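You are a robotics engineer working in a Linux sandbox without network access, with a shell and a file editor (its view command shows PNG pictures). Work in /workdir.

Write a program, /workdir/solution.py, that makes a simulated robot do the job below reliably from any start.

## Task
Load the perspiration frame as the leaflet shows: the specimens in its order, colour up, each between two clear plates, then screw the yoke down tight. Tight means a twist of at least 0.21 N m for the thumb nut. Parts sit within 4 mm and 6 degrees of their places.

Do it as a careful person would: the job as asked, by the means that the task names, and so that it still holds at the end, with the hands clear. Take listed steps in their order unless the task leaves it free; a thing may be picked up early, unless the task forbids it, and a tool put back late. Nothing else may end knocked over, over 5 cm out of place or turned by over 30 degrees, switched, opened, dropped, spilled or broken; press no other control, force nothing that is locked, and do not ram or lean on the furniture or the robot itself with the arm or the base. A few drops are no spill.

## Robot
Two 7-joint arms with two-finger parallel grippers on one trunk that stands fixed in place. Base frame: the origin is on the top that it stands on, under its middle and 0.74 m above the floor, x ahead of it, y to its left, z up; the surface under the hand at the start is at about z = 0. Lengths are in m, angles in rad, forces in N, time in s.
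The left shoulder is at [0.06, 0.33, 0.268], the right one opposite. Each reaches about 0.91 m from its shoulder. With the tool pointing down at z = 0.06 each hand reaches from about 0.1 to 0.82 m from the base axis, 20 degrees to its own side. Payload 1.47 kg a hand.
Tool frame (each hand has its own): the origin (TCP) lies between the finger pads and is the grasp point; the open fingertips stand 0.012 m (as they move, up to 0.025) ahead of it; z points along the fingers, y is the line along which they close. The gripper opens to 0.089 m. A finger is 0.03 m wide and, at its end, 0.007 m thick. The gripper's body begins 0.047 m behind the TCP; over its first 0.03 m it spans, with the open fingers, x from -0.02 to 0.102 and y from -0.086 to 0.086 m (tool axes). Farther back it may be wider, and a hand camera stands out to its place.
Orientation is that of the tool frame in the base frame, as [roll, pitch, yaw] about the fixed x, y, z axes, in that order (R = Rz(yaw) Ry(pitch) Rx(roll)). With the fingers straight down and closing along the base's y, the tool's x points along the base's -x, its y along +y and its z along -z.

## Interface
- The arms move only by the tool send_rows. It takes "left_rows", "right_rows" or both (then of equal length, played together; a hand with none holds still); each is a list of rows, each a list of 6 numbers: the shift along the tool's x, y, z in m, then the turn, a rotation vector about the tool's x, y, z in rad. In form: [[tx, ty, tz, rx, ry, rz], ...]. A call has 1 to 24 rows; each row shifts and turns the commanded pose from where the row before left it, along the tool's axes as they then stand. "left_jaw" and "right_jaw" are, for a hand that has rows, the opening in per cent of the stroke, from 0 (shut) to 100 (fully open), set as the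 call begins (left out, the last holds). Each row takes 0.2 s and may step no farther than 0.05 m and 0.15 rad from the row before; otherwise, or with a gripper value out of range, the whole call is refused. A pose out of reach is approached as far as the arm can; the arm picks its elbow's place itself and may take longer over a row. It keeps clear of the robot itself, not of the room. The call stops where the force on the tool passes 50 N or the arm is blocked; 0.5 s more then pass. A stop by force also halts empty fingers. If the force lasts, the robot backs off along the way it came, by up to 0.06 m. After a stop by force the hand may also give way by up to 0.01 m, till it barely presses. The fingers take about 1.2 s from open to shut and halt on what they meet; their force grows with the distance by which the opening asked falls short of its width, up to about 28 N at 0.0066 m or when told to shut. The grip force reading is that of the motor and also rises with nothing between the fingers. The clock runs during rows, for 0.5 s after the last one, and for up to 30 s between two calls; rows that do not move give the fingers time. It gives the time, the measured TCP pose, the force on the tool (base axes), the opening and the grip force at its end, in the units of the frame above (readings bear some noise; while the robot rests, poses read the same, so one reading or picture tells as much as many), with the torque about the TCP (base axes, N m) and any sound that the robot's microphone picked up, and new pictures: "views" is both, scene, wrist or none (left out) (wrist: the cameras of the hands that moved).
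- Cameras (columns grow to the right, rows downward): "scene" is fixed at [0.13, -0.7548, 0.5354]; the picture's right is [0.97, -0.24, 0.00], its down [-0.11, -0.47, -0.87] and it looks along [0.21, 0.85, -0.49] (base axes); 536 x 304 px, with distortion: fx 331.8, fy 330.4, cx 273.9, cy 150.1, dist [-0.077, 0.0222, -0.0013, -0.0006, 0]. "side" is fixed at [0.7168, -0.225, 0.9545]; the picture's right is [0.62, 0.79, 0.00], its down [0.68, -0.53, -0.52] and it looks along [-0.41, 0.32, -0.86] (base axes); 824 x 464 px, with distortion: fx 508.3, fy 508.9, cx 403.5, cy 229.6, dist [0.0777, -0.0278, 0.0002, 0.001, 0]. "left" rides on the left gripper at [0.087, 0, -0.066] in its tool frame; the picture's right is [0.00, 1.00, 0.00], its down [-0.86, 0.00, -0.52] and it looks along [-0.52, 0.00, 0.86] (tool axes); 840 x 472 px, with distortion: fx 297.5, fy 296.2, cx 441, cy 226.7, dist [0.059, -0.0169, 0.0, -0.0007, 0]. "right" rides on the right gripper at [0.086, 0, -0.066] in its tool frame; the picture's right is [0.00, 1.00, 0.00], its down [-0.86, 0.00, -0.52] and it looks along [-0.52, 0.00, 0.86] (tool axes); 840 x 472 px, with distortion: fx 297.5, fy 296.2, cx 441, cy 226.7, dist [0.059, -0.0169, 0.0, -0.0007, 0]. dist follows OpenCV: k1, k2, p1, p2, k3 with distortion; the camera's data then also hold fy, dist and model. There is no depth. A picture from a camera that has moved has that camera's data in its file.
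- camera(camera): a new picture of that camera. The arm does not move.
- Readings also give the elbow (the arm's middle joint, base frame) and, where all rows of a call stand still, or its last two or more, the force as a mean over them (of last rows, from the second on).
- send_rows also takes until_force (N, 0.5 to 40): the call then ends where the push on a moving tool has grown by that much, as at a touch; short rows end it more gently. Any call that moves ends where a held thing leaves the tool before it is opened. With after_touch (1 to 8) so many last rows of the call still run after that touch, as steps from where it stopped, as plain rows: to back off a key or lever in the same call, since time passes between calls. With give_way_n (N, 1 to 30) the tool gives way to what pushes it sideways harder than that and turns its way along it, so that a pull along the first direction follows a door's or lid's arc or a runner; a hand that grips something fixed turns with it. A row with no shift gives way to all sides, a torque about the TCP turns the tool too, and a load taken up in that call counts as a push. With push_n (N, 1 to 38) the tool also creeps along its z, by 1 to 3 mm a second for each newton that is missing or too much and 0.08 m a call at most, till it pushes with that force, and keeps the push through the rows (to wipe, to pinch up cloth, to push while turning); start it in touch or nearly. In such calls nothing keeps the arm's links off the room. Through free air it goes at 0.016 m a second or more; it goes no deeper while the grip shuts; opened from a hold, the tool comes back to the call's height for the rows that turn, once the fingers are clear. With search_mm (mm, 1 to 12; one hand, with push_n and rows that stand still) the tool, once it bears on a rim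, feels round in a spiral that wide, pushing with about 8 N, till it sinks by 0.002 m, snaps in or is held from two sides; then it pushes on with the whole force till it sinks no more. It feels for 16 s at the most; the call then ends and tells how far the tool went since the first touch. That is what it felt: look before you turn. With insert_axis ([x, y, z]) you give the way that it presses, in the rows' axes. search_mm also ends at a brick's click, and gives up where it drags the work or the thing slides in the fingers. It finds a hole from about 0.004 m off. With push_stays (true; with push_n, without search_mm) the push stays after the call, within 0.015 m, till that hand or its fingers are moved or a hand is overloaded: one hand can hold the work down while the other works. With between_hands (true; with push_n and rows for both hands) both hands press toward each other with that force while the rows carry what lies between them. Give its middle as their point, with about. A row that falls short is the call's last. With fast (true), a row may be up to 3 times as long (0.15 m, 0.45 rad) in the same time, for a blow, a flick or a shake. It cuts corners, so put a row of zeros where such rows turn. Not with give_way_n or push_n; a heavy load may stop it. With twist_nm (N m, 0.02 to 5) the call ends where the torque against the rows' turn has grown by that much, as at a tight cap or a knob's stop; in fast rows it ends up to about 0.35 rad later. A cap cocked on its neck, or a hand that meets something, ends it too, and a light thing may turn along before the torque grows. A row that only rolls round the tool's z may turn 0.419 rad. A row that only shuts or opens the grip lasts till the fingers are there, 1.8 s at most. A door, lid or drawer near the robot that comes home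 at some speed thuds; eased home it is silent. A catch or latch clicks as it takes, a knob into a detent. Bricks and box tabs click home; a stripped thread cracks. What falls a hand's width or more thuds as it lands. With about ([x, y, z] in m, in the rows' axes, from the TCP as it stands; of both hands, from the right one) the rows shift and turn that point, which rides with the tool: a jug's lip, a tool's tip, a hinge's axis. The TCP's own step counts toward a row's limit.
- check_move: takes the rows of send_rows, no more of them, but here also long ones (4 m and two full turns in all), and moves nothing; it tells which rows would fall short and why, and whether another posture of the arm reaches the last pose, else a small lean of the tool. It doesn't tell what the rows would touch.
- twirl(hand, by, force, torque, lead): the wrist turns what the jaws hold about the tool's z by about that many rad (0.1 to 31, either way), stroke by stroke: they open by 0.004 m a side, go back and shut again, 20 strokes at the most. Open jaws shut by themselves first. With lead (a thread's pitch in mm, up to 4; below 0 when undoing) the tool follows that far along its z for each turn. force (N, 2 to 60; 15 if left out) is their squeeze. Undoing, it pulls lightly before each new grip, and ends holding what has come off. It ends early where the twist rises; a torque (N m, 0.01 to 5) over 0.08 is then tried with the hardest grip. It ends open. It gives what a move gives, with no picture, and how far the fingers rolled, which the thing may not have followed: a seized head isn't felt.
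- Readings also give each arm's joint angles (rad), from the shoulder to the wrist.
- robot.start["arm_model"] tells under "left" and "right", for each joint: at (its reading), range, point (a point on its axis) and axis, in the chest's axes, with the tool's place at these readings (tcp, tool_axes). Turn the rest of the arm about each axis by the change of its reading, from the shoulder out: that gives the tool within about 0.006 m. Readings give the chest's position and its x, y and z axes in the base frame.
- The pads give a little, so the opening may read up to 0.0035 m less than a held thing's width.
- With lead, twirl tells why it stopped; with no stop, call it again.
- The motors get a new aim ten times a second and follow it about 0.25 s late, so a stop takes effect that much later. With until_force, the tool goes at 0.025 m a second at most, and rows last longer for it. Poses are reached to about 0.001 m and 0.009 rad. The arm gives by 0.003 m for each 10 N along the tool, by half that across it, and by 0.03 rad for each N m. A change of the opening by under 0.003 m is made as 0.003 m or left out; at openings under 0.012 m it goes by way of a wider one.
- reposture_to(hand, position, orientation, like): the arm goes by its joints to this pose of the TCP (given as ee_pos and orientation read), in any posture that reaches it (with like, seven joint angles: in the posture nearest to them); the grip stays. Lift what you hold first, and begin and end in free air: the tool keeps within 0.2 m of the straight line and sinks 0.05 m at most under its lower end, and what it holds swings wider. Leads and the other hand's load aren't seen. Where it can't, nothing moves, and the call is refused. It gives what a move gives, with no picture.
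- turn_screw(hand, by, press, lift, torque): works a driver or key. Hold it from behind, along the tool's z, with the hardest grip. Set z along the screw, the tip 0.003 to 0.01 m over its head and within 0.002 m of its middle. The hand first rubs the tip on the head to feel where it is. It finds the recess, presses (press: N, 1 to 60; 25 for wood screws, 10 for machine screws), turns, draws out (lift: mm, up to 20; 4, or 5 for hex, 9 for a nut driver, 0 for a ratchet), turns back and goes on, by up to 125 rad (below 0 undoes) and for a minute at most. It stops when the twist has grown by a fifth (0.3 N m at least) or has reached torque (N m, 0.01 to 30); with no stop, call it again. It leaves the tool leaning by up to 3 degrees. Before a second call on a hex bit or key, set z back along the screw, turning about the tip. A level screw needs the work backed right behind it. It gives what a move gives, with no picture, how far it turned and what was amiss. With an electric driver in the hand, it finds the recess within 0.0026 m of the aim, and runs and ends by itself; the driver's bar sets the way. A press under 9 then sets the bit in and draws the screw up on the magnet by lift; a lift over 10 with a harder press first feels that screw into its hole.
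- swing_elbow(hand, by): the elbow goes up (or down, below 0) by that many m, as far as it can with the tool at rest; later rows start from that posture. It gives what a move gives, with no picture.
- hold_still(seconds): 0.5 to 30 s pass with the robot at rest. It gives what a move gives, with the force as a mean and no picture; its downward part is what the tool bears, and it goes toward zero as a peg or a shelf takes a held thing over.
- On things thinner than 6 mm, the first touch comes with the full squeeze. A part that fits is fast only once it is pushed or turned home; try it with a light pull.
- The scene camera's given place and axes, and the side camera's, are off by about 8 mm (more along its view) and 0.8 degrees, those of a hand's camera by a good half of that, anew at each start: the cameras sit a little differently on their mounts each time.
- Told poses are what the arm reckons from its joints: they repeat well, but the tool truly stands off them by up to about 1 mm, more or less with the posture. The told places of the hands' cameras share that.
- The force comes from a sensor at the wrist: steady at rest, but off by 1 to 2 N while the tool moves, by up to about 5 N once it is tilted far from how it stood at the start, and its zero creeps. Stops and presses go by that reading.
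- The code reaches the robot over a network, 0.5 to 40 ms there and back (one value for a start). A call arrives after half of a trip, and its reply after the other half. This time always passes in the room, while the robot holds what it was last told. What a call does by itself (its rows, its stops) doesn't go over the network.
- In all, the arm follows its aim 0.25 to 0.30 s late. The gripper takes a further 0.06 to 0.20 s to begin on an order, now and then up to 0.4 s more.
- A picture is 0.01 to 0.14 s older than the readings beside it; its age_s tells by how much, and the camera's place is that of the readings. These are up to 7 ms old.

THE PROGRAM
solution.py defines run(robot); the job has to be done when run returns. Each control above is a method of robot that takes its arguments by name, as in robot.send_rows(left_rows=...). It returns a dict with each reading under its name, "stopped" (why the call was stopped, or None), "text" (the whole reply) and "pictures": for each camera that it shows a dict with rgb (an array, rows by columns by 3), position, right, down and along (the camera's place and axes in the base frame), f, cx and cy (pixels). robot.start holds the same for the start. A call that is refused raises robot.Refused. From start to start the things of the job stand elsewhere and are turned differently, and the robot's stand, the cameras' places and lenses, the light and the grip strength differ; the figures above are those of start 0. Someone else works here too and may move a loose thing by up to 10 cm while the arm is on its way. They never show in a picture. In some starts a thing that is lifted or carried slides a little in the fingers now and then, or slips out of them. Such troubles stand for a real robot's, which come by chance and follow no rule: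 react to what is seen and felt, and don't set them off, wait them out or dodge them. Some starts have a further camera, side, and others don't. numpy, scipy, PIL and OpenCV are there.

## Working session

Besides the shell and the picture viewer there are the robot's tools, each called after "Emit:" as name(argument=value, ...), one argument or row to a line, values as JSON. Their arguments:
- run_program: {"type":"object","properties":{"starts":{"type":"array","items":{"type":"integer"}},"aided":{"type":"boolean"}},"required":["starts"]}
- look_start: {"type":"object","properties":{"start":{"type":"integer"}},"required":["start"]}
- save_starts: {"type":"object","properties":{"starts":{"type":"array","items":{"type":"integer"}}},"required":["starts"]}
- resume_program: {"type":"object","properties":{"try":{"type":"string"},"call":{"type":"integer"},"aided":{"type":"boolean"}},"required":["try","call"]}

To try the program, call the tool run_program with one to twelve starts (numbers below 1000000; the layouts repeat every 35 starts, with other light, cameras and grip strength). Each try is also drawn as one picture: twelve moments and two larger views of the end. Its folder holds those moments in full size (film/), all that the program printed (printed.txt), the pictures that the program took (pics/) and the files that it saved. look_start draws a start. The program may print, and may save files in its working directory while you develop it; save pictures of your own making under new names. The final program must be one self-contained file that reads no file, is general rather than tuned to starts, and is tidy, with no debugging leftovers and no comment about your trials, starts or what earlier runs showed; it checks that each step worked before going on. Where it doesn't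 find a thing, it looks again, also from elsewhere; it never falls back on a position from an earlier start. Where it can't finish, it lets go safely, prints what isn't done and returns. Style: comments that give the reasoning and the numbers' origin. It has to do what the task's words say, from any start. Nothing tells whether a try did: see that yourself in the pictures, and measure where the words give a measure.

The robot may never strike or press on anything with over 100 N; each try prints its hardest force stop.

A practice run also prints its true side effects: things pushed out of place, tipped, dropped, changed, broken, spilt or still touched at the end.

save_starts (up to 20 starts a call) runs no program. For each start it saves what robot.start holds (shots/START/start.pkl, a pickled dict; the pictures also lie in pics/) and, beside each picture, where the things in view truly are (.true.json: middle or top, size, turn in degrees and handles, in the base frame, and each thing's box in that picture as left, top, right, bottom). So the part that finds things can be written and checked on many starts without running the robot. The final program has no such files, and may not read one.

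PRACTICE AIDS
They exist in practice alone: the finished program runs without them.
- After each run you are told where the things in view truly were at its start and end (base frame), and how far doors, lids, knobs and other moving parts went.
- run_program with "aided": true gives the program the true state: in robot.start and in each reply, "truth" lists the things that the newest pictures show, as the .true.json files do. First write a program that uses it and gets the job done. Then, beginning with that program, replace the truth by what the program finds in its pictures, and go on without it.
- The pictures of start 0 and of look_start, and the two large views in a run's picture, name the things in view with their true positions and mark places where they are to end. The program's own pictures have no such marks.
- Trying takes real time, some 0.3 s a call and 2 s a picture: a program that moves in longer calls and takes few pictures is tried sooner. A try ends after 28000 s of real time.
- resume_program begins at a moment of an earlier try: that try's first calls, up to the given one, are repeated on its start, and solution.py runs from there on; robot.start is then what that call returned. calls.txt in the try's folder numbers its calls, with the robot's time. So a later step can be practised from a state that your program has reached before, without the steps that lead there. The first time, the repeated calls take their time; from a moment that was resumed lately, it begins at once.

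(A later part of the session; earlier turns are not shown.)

View /tmp/m.png

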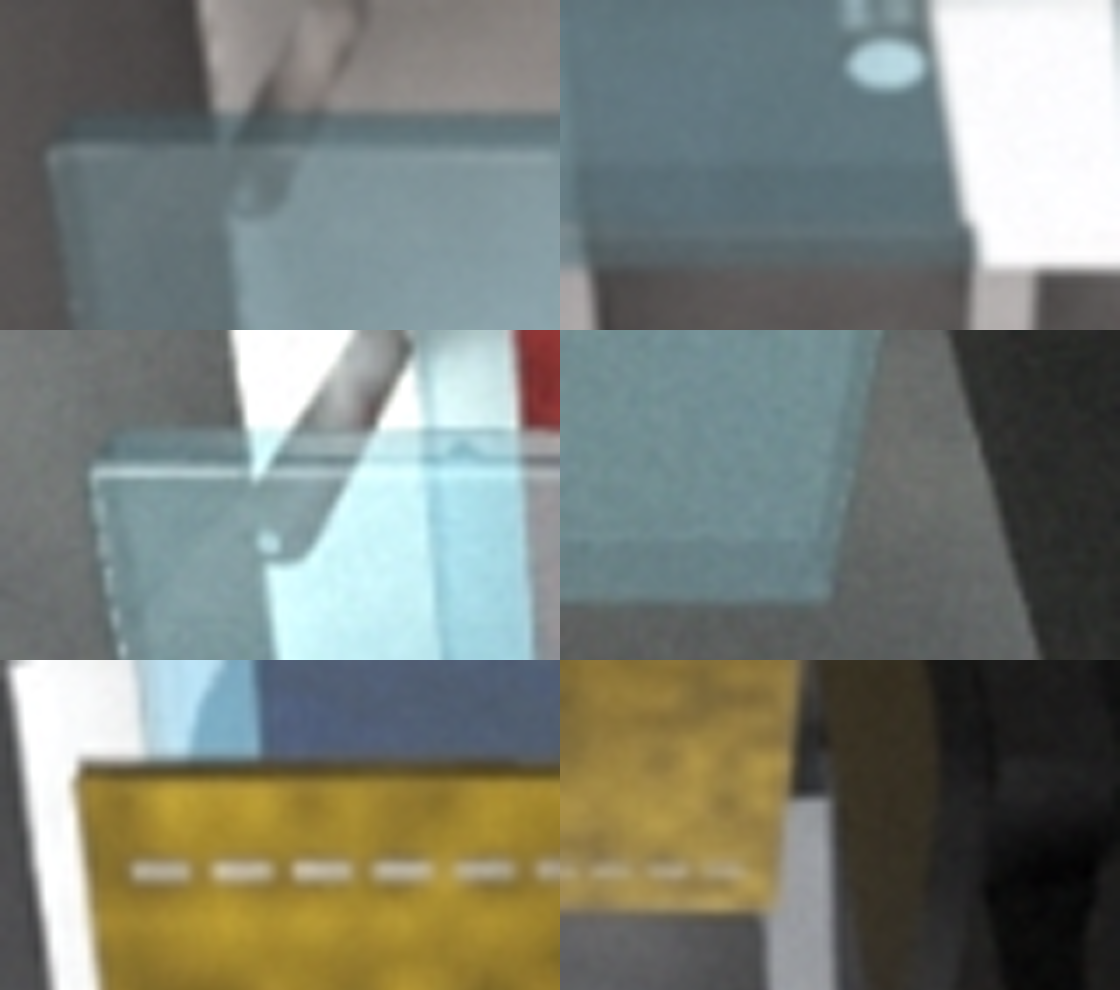

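```bash
cd /workdir; ls; ls dev; wc -l dev/*.py
```

```text
__pycache__
dev
pics
runs
shots
solution.py
start0
tools
view
_resume.py
build.sh
ex1.py
ex2.py
ex3.py
ex4.py
ex5.py
ex6.py
ex7.py
geo.py
geo1.py
geo2.py
geo3.py
hook.py
lib0.py
main_dev.py
offline.py
p1_core.py
p2a_view.py
p2b_find.py
p2c_fit.py
p3_job.py
r1.py
r2.py
r3.py
r4.py
r5.py
r6.py
resume.py
t_bundle.py
t_cal.py
t_find.py
t_fit.py
t_fit2.py
t_leaf.py
t_nut.py
t_show.py
     8 dev/_resume.py
    17 dev/ex1.py
    23 dev/ex2.py
    24 dev/ex3.py
    21 dev/ex4.py
    25 dev/ex5.py
    15 dev/ex6.py
    17 dev/ex7.py
    41 dev/geo.py
    28 dev/geo1.py
    15 dev/geo2.py
    15 dev/geo3.py
    60 dev/hook.py
    46 dev/lib0.py
     7 dev/main_dev.py
    21 dev/offline.py
   547 dev/p1_core.py
    62 dev/p2a_view.py
   232 dev/p2b_find.py
   142 dev/p2c_fit.py
   474 dev/p3_job.py
    12 dev/r1.py
     8 dev/r2.py
    20 dev/r3.py
    14 dev/r4.py
    22 dev/r5.py
     5 dev/r6.py
     6 dev/resume.py
    31 dev/t_bundle.py
    17 dev/t_cal.py
    37 dev/t_find.py
    20 dev/t_fit.py
    30 dev/t_fit2.py
    17 dev/t_leaf.py
    12 dev/t_nut.py
    27 dev/t_show.py
  2118 total
```

```bash
cd /workdir/dev; cat p1_core.py
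```

```text
"""Load a perspiration frame as its leaflet shows and screw the yoke down.

The hand cameras find the parts and read the leaflet. Each part is pinched across its width,
measured again in the fingers just above the frame, and lowered until it is felt to seat.
Lengths are in m, angles in rad, forces in N; poses are 4 x 4 matrices in the base frame.
"""
import itertools
from dataclasses import dataclass

import cv2
import numpy as np
from scipy.optimize import least_squares
from scipy.spatial.transform import Rotation

# ----------------------------------------------------------------------------------------------
# The kit's dimensions. A part's origin is the middle of its underside, its x runs along it.
# ----------------------------------------------------------------------------------------------
RACK_TOP = 0.012                       # rails on which plates and specimens wait
STUD_X, STUD_TOP = 0.0625, 0.090       # the two studs; a plate has 1 mm of play at each
PIN_X, PIN_Y, PIN_TOP = 0.040, 0.0325, 0.060     # the four guide pins, with as much play
LEAFLET_WIDTH, LEAFLET_HEIGHT = 0.42, 0.265
LEAFLET_LEAN = np.radians(30)          # backward from its foot edge
WALL = 0.23                            # behind that edge: its 0.19 m stand and the top's rim


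@dataclass(frozen=True)
class Kind:
    name: str
    length: float
    width: float
    thickness: float        # up to the face whose outline is seen
    rest: float             # the height of its underside where it waits
    hue: float = None       # in degrees, against the grey top; None for bare metal


FRAME = Kind("frame", 0.1686, 0.0886, 0.014, 0.0)      # 170 x 90 mm less its chamfer
PLATE = Kind("clear plate", 0.115, 0.058, 0.005, RACK_TOP, 190)
SPECIMENS = [Kind(f"{colour} specimen", 0.100, 0.040, 0.0024, RACK_TOP, angle)
             for colour, angle in (("red", 1), ("yellow", 51), ("green", 130), ("blue", 226))]
PRESSURE_PLATE = Kind("pressure plate", 0.115, 0.058, 0.006, RACK_TOP)
YOKE = Kind("yoke", 0.158, 0.026, 0.008, 0.0, 207)
NUT = Kind("thumb nut", 0.030, 0.030, 0.016, 0.0, 48)
KIT = {FRAME: 1, PLATE: 5, **dict.fromkeys(SPECIMENS, 1), PRESSURE_PLATE: 1, YOKE: 1, NUT: 2}
BOSS_X, BOSS_TOP = 0.033, 0.022        # the pressure plate's two black spring bosses
NUT_BORE, YOKE_BORE = 0.0085, 0.010
PITCH, LEAD_IN = 0.00125, 0.004        # M8; a nut sinks that far before its thread bears
NUT_HUB = 0.005                        # the height of the boss under a nut's knurled head

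# The robot's figures, from its data sheet.
STROKE = 0.0889
ROW_STEP, ROW_TURN, MAX_ROWS = 0.045, 0.135, 24     # a tenth under the limits of a row
STILL = [0.0] * 6
TRAVEL_Z = 0.14                        # fingertips and load then pass 25 mm over the studs


class Trouble(Exception):
    """A step that could not be done."""


class NoWay(Trouble):
    """An arm can't get to a pose."""


class Dropped(Trouble):
    """The fingers have lost their part."""


# ----------------------------------------------------------------------------------------------
# Poses
# ----------------------------------------------------------------------------------------------
def rotation(vector):
    return cv2.Rodrigues(np.asarray(vector, float))[0]


def rotation_vector(matrix):
    return Rotation.from_matrix(matrix).as_rotvec()


def make_pose(position=(0, 0, 0), matrix=None):
    pose = np.eye(4)
    pose[:3, 3] = position
    if matrix is not None:
        pose[:3, :3] = matrix
    return pose


def flat_pose(x, y, z, yaw):
    return make_pose((x, y, z), rotation((0, 0, yaw)))


def nudge(change):
    """The pose of a small shift (first three numbers) and turn (last three)."""
    return make_pose(change[:3], rotation(change[3:6]))


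def inverse(pose):
    return make_pose(-pose[:3, :3].T @ pose[:3, 3], pose[:3, :3].T)


def apply(pose, points):
    return np.asarray(points) @ pose[:3, :3].T + pose[:3, 3]


def shifted(pose, x=0.0, y=0.0, z=0.0):
    return make_pose(pose[:3, 3] + (x, y, z), pose[:3, :3])


def at_height(pose, z):
    return shifted(pose, z=z - pose[2, 3])


def heading(pose):
    """The yaw of a part, or of a hand (the way its camera faces), read from the y axis."""
    return np.arctan2(-pose[0, 1], pose[1, 1])


def wrap(angle):
    return (angle + np.pi) % (2 * np.pi) - np.pi


FINGERS_DOWN = make_pose(matrix=np.diag([-1.0, 1.0, -1.0]))


def hand_pose(x, y, z, yaw, lean=0.0):
    """Fingers down, the camera facing along yaw; a lean swings the fingertips that way."""
    return flat_pose(x, y, z, yaw) @ nudge((0, 0, 0, 0, -lean, 0)) @ FINGERS_DOWN


def between(start, end, step, turn):
    """Poses at even steps along the straight way from start (left out) to end."""
    shift = end[:3, 3] - start[:3, 3]
    swing = rotation_vector(start[:3, :3].T @ end[:3, :3])
    count = max(1, int(np.ceil(max(np.linalg.norm(shift) / step, np.linalg.norm(swing) / turn))))
    return [make_pose(start[:3, 3] + shift * k, start[:3, :3] @ rotation(swing * k))
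            for k in np.arange(1, count + 1) / count]


def subdivide(start, poses, step, turn):
    return [p for a, b in zip([start] + poses, poses) for p in between(a, b, step, turn)]


def as_rows(start, poses):
    steps = [inverse(a) @ b for a, b in zip([start] + poses, poses)]
    return [s[:3, 3].tolist() + rotation_vector(s[:3, :3]).tolist() for s in steps]


def fingertip(gap):
    """How far the fingertips stand ahead of the TCP. They ride on 55 mm links, which gives
    the data sheet's 12 mm when open and its 25 mm at the most."""
    across = 0.0355 - (STROKE - gap) / 2
    return np.sqrt(0.055 ** 2 - across ** 2) - 0.030


def hand_balls(tool, gap, load=None):
    """Balls (x, y, z, radius) that cover the hand with its camera, and the ends of a load."""
    balls = [(0, 0, -0.11, 0.05), (0, 0, -0.07, 0.035), (0.087, 0, -0.074, 0.024),
             (0.062, 0, -0.105, 0.022), (-0.052, 0, -0.09, 0.025)]
    for side in (1, -1):
        balls += [(0, side * (gap / 2 + 0.006), 0.004, 0.017),
                  (0, side * (gap / 2 + 0.014), -0.03, 0.022),
                  (0, side * (gap / 2 + 0.016), -0.06, 0.026)]
        if load:
            balls.append((side * (load.length - load.width) / 2, 0, 0.02, load.width / 2))
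    balls = np.array(balls)
    return np.c_[apply(tool, balls[:, :3]), balls[:, 3]]


# ----------------------------------------------------------------------------------------------
# One arm: its readings, its kinematics and its plain moves
# ----------------------------------------------------------------------------------------------
class Arm:
    def __init__(self, robot, readings, side):
        self.robot, self.readings, self.side = robot, readings, side
        self.outward = 1 if side == "left" else -1
        model = robot.start["arm_model"][side]
        chest = make_pose(robot.start["chest position"], np.array(robot.start["chest axes"]).T)
        self.points = apply(chest, model["point"])
        self.axes = np.array(model["axis"]) @ chest[:3, :3].T
        self.axes /= np.linalg.norm(self.axes, axis=1, keepdims=True)
        self.zero = np.array(model["at"])
        self.tool = chest @ make_pose(model["tcp"], np.array(model["tool_axes"]).T)
        self.low, self.high = np.array(model["range"]).T
        self.shoulder = self.points[0]
        picture = robot.start["pictures"][side]
        axes = np.array([picture[name] for name in ("right", "down", "along")]).T
        camera = make_pose(picture["position"], Rotation.from_matrix(axes).as_matrix())
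        self.mount = inverse(self.pose) @ camera     # as told; calibrating corrects it
        self.calibrated = False
        self.cast = np.zeros(3)                      # the camera's tint on the grey top
        self.load = None                             # the kind of part in the fingers

    @property
    def pose(self):
        turn = Rotation.from_euler("xyz", self.readings[self.side + "_orientation"])
        return make_pose(self.readings[self.side + "_ee_pos"], turn.as_matrix())

    @property
    def joints(self):
        return np.array(self.readings[self.side + "_joint angles"])

    @property
    def gap(self):
        return self.readings[self.side + "_finger_gap"]

    @property
    def force(self):
        return np.array(self.readings[self.side + "_ft_force"])

    def polar(self, point):
        """Distance and bearing of a point from the shoulder's upright axis."""
        x, y = point[:2] - self.shoulder[:2]
        return np.hypot(x, y), np.arctan2(y, x)

    def around(self, radius, bearing):
        return self.shoulder[:2] + radius * np.array([np.cos(bearing), np.sin(bearing)])

    def forward(self, joints):
        """The joints' points and axes, and the tool's pose, at these joint angles."""
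        turn, shift = np.eye(3), np.zeros(3)
        points, axes = np.empty((7, 3)), np.empty((7, 3))
        for i, angle in enumerate(joints - self.zero):
            points[i], axes[i] = turn @ self.points[i] + shift, turn @ self.axes[i]
            turn = turn @ rotation(self.axes[i] * angle)
            shift = points[i] - turn @ self.points[i]
        return points, axes, make_pose(shift, turn) @ self.tool

    def solve(self, pose, joints, rounds=12, locked=None):
        """Joint angles near the given ones that reach the pose (damped least squares), or None.
        The joints' ranges are left for the caller to judge."""
        joints = np.array(joints, float)
        for _ in range(rounds):
            points, axes, tool = self.forward(joints)
            miss = np.r_[pose[:3, 3] - tool[:3, 3],
                         0.3 * rotation_vector(pose[:3, :3] @ tool[:3, :3].T)]
            if np.linalg.norm(miss) < 0.001:
                return joints
            jacobian = np.vstack([np.cross(axes, tool[:3, 3] - points).T, 0.3 * axes.T])
            if locked is not None:
                jacobian[:, locked] = 0
            step = jacobian.T @ np.linalg.solve(jacobian @ jacobian.T + 1e-4 * np.eye(6), miss)
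            joints += step / max(1.0, np.abs(step).max() / 0.4)
        return None

    def follow(self, joints, poses):
        """The postures that the arm takes along a string of poses, or None."""
        postures = []
        for pose in subdivide(self.forward(joints)[2], poses, 0.04, 0.3):
            joints = self.solve(pose, joints)
            if joints is None:
                return None
            postures.append(joints)
        return postures

    def slack(self, joints):
        """How far the joint nearest to an end of its range is from it."""
        return min((joints - self.low).min(), (self.high - joints).min())

    def postures(self, pose):
        """Postures that reach a pose: wrist plain or turned over (which lets the hand come
        close to its own column), and the elbow upright or swung to either side."""
        radius, bearing = self.polar(pose[:3, 3])
        stretch = np.interp(radius, (0.2, 0.7), (0.0, 1.0))
        found = []
        for over, swing in itertools.product((0, 1, -1), (0.0, 0.5, -0.5, 1.1, -1.1)):
            seed = np.array([-self.outward * bearing - swing * (1 - stretch) / 2,
                             -0.6 + 1.8 * stretch, swing, 2.8 - 2.2 * stretch,
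                             2.4 * over, -0.9 if over else 0.9, 0.0])
            points, axes, tool = self.forward(seed)
            seed[6] = wrap(heading(pose) - heading(tool)) * np.sign(axes[6, 2])
            joints = self.solve(pose, seed, rounds=30, locked=2)
            if joints is None:
                continue
            joints[[0, 4, 6]] = wrap(joints[[0, 4, 6]])
            if self.slack(joints) > 0.08 and all(np.abs(joints - f).max() > 0.1 for f in found):
                found.append(joints)
        return found

    def balls(self, joints, gap):
        """Balls that cover the links, and those that cover the hand."""
        points, axes, tool = self.forward(joints)
        elbow, wrist, flange = points[3], points[4], points[6]
        forearm = wrist - 0.26 * axes[4] * np.sign(axes[4] @ (wrist - elbow))
        chain = [((self.shoulder + points[2]) / 2, 0.07), (points[2], 0.07), (elbow, 0.085),
                 (forearm, 0.06), ((2 * forearm + wrist) / 3, 0.055),
                 ((forearm + 2 * wrist) / 3, 0.055), (wrist, 0.07),
                 (flange - 0.08 * tool[:3, 2], 0.05), (flange, 0.045)]
        return np.array([np.r_[p, r] for p, r in chain]), hand_balls(tool, gap, self.load)

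    def call(self, control, **arguments):
        """Give an order, keep its readings and return why it stopped, if it did."""
        reply = getattr(self.robot, control)(**arguments)
        self.readings.update(reply)
        if self.load and "left the tool" in (reply["stopped"] or ""):
            raise Dropped(f"the {self.load.name} has slipped out of the fingers")
        return reply["stopped"]

    def send(self, rows, gap=None, **options):
        if gap is not None:
            options[self.side + "_jaw"] = float(np.clip(100 * gap / STROKE, 0, 100))
        for first in range(0, len(rows), MAX_ROWS):
            options[self.side + "_rows"] = rows[first:first + MAX_ROWS]
            stopped = self.call("send_rows", **options)
            if stopped:
                return stopped
        return None

    def move(self, poses, step=ROW_STEP, **options):
        """Go straight from pose to pose. The arm follows 0.3 s late and pictures are up to
        0.14 s old, so two still rows end the move."""
        rows = as_rows(self.pose, subdivide(self.pose, poses, step, ROW_TURN))
        return self.send(rows + [STILL] * 2, **options)

    def feel_down(self, goal, step):
        """Go down to a pose, or until something is touched; returns whether it was. The force
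        reads up to 2 N off in motion, so a touch counts when a second try gets no farther."""
        for _ in range(5):
            before = self.pose[2, 3]
            line = [at_height(goal, max(before - 0.0005, goal[2, 3])), goal]
            if not self.move(line, step=step, until_force=3.5):
                return False
            if self.pose[2, 3] > before - 0.0006:
                break
        return True

    def set_gap(self, gap):
        return self.send([STILL], gap=gap)

    def holds(self, kind):
        """The pads give a little, so the opening may read 3.5 mm under a part's width."""
        return -0.0045 < self.gap - kind.width < 0.002

    def twirl(self, angle, torque):
        """Screw on what is between the fingers. Returns whether the twist rose to torque."""
        stopped = self.call("twirl", hand=self.side, by=float(angle), lead=1000 * PITCH,
                            torque=torque)
        return "torque asked" in (stopped or "")

    def swing_to(self, joints):
        """Go to a posture by the joints."""
        pose = self.forward(joints)[2]
        angles = Rotation.from_matrix(pose[:3, :3]).as_euler("xyz")
        stopped = self.call("reposture_to", hand=self.side, position=pose[:3, 3].tolist(),
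                            orientation=angles.tolist(), like=joints.tolist())
        if stopped:
            raise Trouble(stopped)

    def accepts(self, poses):
        """Whether the robot's own check finds the whole way in reach and clear of itself."""
        rows = as_rows(self.pose, poses)
        reply = self.robot.check_move(**{self.side + "_rows": rows})
        return "fall short" not in reply["text"]


# ----------------------------------------------------------------------------------------------
# Finding ways that keep clear of the room
# ----------------------------------------------------------------------------------------------
def rod_clearance(balls, start, end, radius):
    start, along = np.asarray(start, float), np.subtract(end, start)
    share = np.clip((balls[:, :3] - start) @ along / (along @ along), 0, 1)
    distance = np.linalg.norm(balls[:, :3] - start - share[:, None] * along, axis=1)
    return (distance - balls[:, 3] - radius).min()


class Pilot:
    """Plans the arms' ways. The robot keeps clear of itself, but knows nothing of the room."""

    def __init__(self, robot):
        self.robot = robot
        readings = dict(robot.start)
        self.arms = [Arm(robot, readings, side) for side in ("left", "right")]
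        self.leaflet = None     # origin in the middle of its foot edge, x pointing behind it
        self.wall = None        # its distance from that edge

    def set_room(self, leaflet):
        """The wall can't be nearer to a shoulder than the 0.13 m that its arm takes up."""
        self.leaflet = leaflet
        shoulders = apply(inverse(leaflet), [arm.shoulder for arm in self.arms])
        self.wall = max(WALL, shoulders[:, 0].max() + 0.13)

    def other(self, arm):
        return self.arms[arm is self.arms[0]]

    def room_clearance(self, links, hand):
        """The least distance of the arm from the top, the leaflet and the wall behind that."""
        least = (links[:, 2] - links[:, 3]).min()
        if self.leaflet is not None:
            balls = np.vstack([links, hand])
            x, y, z = apply(inverse(self.leaflet), balls[:, :3]).T
            before = z * np.sin(LEAFLET_LEAN) - x * np.cos(LEAFLET_LEAN)
            outside = np.maximum.reduce([before, z - LEAFLET_HEIGHT, -x])
            beside = np.abs(y) - LEAFLET_WIDTH / 2
            wedge = np.hypot(np.maximum(outside, 0), np.maximum(beside, 0))
            least = min(least, (wedge - balls[:, 3]).min(), (self.wall - x - balls[:, 3]).min())
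        return least

    def own_clearance(self, arm, links, hand, other):
        """A rough measure of the room that the robot's own check will find: from the arm's
        column, the mast between the arms, and the other arm with its column."""
        column = rod_clearance(hand, np.r_[arm.shoulder[:2], 0], arm.shoulder, 0.066)
        folded = np.linalg.norm(links[6, :3] - arm.shoulder) - 0.138
        balls = np.vstack([links, hand])
        mast = rod_clearance(balls, (0, 0, 0), (-0.1, 0, 0.9), 0.05)
        shoulder = self.other(arm).shoulder
        apart = np.linalg.norm(balls[:, None, :3] - other[:, :3], axis=2) - other[:, 3]
        return min(column, folded, mast, (apart.min(1) - balls[:, 3]).min() - 0.01,
                   rod_clearance(balls, np.r_[shoulder[:2], 0], shoulder, 0.07))

    def judge(self, arm, postures, gap, alone=False):
        """What it costs to go through these postures; infinite if they won't do."""
        if postures is None:
            return np.inf
        slack = min(arm.slack(q) for q in postures)
        if slack < -0.15:       # a little may be made up for by the robot's choice of elbow
            return np.inf
        room = own = np.inf
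        other = np.vstack(self.other(arm).balls(self.other(arm).joints, STROKE))
        other = other[:1] if alone else other
        for joints in postures:
            links, hand = arm.balls(joints, gap)
            room = min(room, self.room_clearance(links, hand))
            own = min(own, self.own_clearance(arm, links, hand, other))
        if room < 0.002 or own < -0.02:
            return np.inf
        travel = np.abs(np.diff(postures, axis=0)).sum()
        return (0.1 * travel + 4 * max(0, 0.4 - slack) + 60 * max(0, 0.025 - room)
                + 100 * max(0, 0.01 - own))

    def routes(self, arm, goal):
        """Ways to a goal: low or over the leaflet, straight or round the shoulder, and with
        the wrist turning either way."""
        start = arm.pose
        turn = wrap(heading(goal) - heading(start))
        (r0, a0), (r1, a1) = arm.polar(start[:3, 3]), arm.polar(goal[:3, 3])
        upright = [rotation((0, 0, -heading(p))) @ p[:3, :3] for p in (start, goal)]
        tilt = rotation_vector(upright[0].T @ upright[1])
        for floor in (TRAVEL_Z, 0.22, 0.34):
            z0, z1 = max(floor, start[2, 3]), max(floor, goal[2, 3])
            for swing, bent in itertools.product((turn, turn - np.copysign(2 * np.pi, turn)),
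                                                 (False, True)):
                route = [at_height(start, z0)]
                for k in np.arange(1, 7) / 6:
                    place = start[:2, 3] + k * (goal[:2, 3] - start[:2, 3])
                    if bent:
                        radius = max(r0 + k * (r1 - r0), 0.24 if k < 1 else 0)
                        place = arm.around(radius, a0 + k * (a1 - a0))
                    matrix = (rotation((0, 0, heading(start) + k * swing)) @ upright[0]
                              @ rotation(k * tilt))
                    route.append(make_pose(np.r_[place, z0 + k * (z1 - z0)], matrix))
                yield floor, route + [goal]

    def by_rows(self, arm, options, gap):
        """Reach the first pose of the best option without a change of posture."""
        ranked = []
        for index, poses in enumerate(options):
            lowest = np.inf
            for floor, route in self.routes(arm, poses[0]):
                if floor > lowest:
                    break
                cost = self.judge(arm, arm.follow(arm.joints, route + poses[1:]), gap)
                if cost < np.inf:
                    ranked.append((cost + 0.05 * index, index, route))
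                if cost < 1.5:
                    lowest = floor
        for _, index, route in sorted(ranked, key=lambda entry: entry[0])[:6]:
            if arm.accepts(route + options[index][1:]):
                return index, route
        return None, None

    def stages(self, arm, pose):
        """Free places near the arm's column, where it can change its posture."""
        bearing = arm.polar(pose[:3, 3])[1]
        for aside in (0.0, 0.5, -0.5, 1.0, -1.0):
            place = arm.around(0.27, bearing + aside)
            yield hand_pose(*place, 0.23, heading(pose) + aside)

    def new_postures(self, arm, options, gap):
        """Postures at a stage from which an option can be done, the best first."""
        ranked = []
        for index, poses in enumerate(options):
            for joints in arm.postures(poses[-1]):
                for number, stage in enumerate(self.stages(arm, poses[0])):
                    lift = at_height(poses[0], max(poses[0][2, 3], TRAVEL_Z))
                    back = arm.follow(joints, poses[::-1] + [lift, stage])
                    cost = self.judge(arm, back, gap)
                    if cost < np.inf:
                        ranked.append((cost + 0.05 * index + 0.3 * number, stage, back[-1]))
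                        break
        return sorted(ranked, key=lambda entry: entry[0])

    def in_reach(self, arm, options, gap):
        """Whether some posture does one of the options, wherever the other arm is now."""
        return any(self.judge(arm, arm.follow(joints, poses[::-1]), gap, alone=True) < np.inf
                   for poses in options for joints in arm.postures(poses[-1]))

    def change_posture(self, arm, stage, joints, gap):
        """Swing by the joints to a posture at a stage, from a stage, if that is clear."""
        near = [[s] for s in self.stages(arm, make_pose(stage[:3, 3], arm.pose[:3, :3]))]
        _, route = self.by_rows(arm, near[:3], gap)
        if route is None:
            route = [at_height(arm.pose, max(arm.pose[2, 3], 0.23))]
        self.run(arm, route)
        swing = np.linspace(arm.joints, joints, 12)
        if min(self.room_clearance(*arm.balls(q, gap)) for q in swing) < 0.01:
            return False
        try:
            arm.swing_to(joints)
        except self.robot.Refused:
            return False
        return True

    @staticmethod
    def run(arm, route, **options):
        stopped = arm.move(route, **options)
        if stopped:
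            raise Trouble(stopped)

    def go(self, arm, options, gap=None):
        """Bring the hand to the first pose of one of the options (each a list of poses), such
        that the rest can follow in straight lines. Returns which option it took."""
        width = arm.gap if gap is None else gap
        index, route = self.by_rows(arm, options, width)
        if route is None:
            for _, stage, joints in self.new_postures(arm, options, width)[:5]:
                log('  reposture', arm.side, joints)  #DBG
                if self.change_posture(arm, stage, joints, width):
                    index, route = self.by_rows(arm, options, width)
                    if route is not None:
                        break
        if route is None:
            raise NoWay(f"the {arm.side} hand finds no way there")
        self.run(arm, route, gap=gap)
        return index

    def park(self, arm):
        """Take an arm off to its own side or, where a wall is there, up along the wall."""
        radius, bearing = arm.polar(arm.pose[:3, 3])
        facing = heading(arm.pose) - bearing
        for far, aside, z in ((0.38, 1.1, 0.24), (0.36, 0.9, 0.24), (0.42, 0.0, 0.46)):
            place = arm.around(far, arm.outward * aside)
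            if np.linalg.norm(arm.pose[:3, 3] - np.r_[place, z]) < 0.02:
                return
            options = [[hand_pose(*place, z, facing + arm.outward * aside + turn)]
                       for turn in (0, 0.8, -0.8, 1.6, -1.6)]
            _, route = self.by_rows(arm, options, arm.gap)
            if route is not None:
                self.run(arm, route)
                return
```

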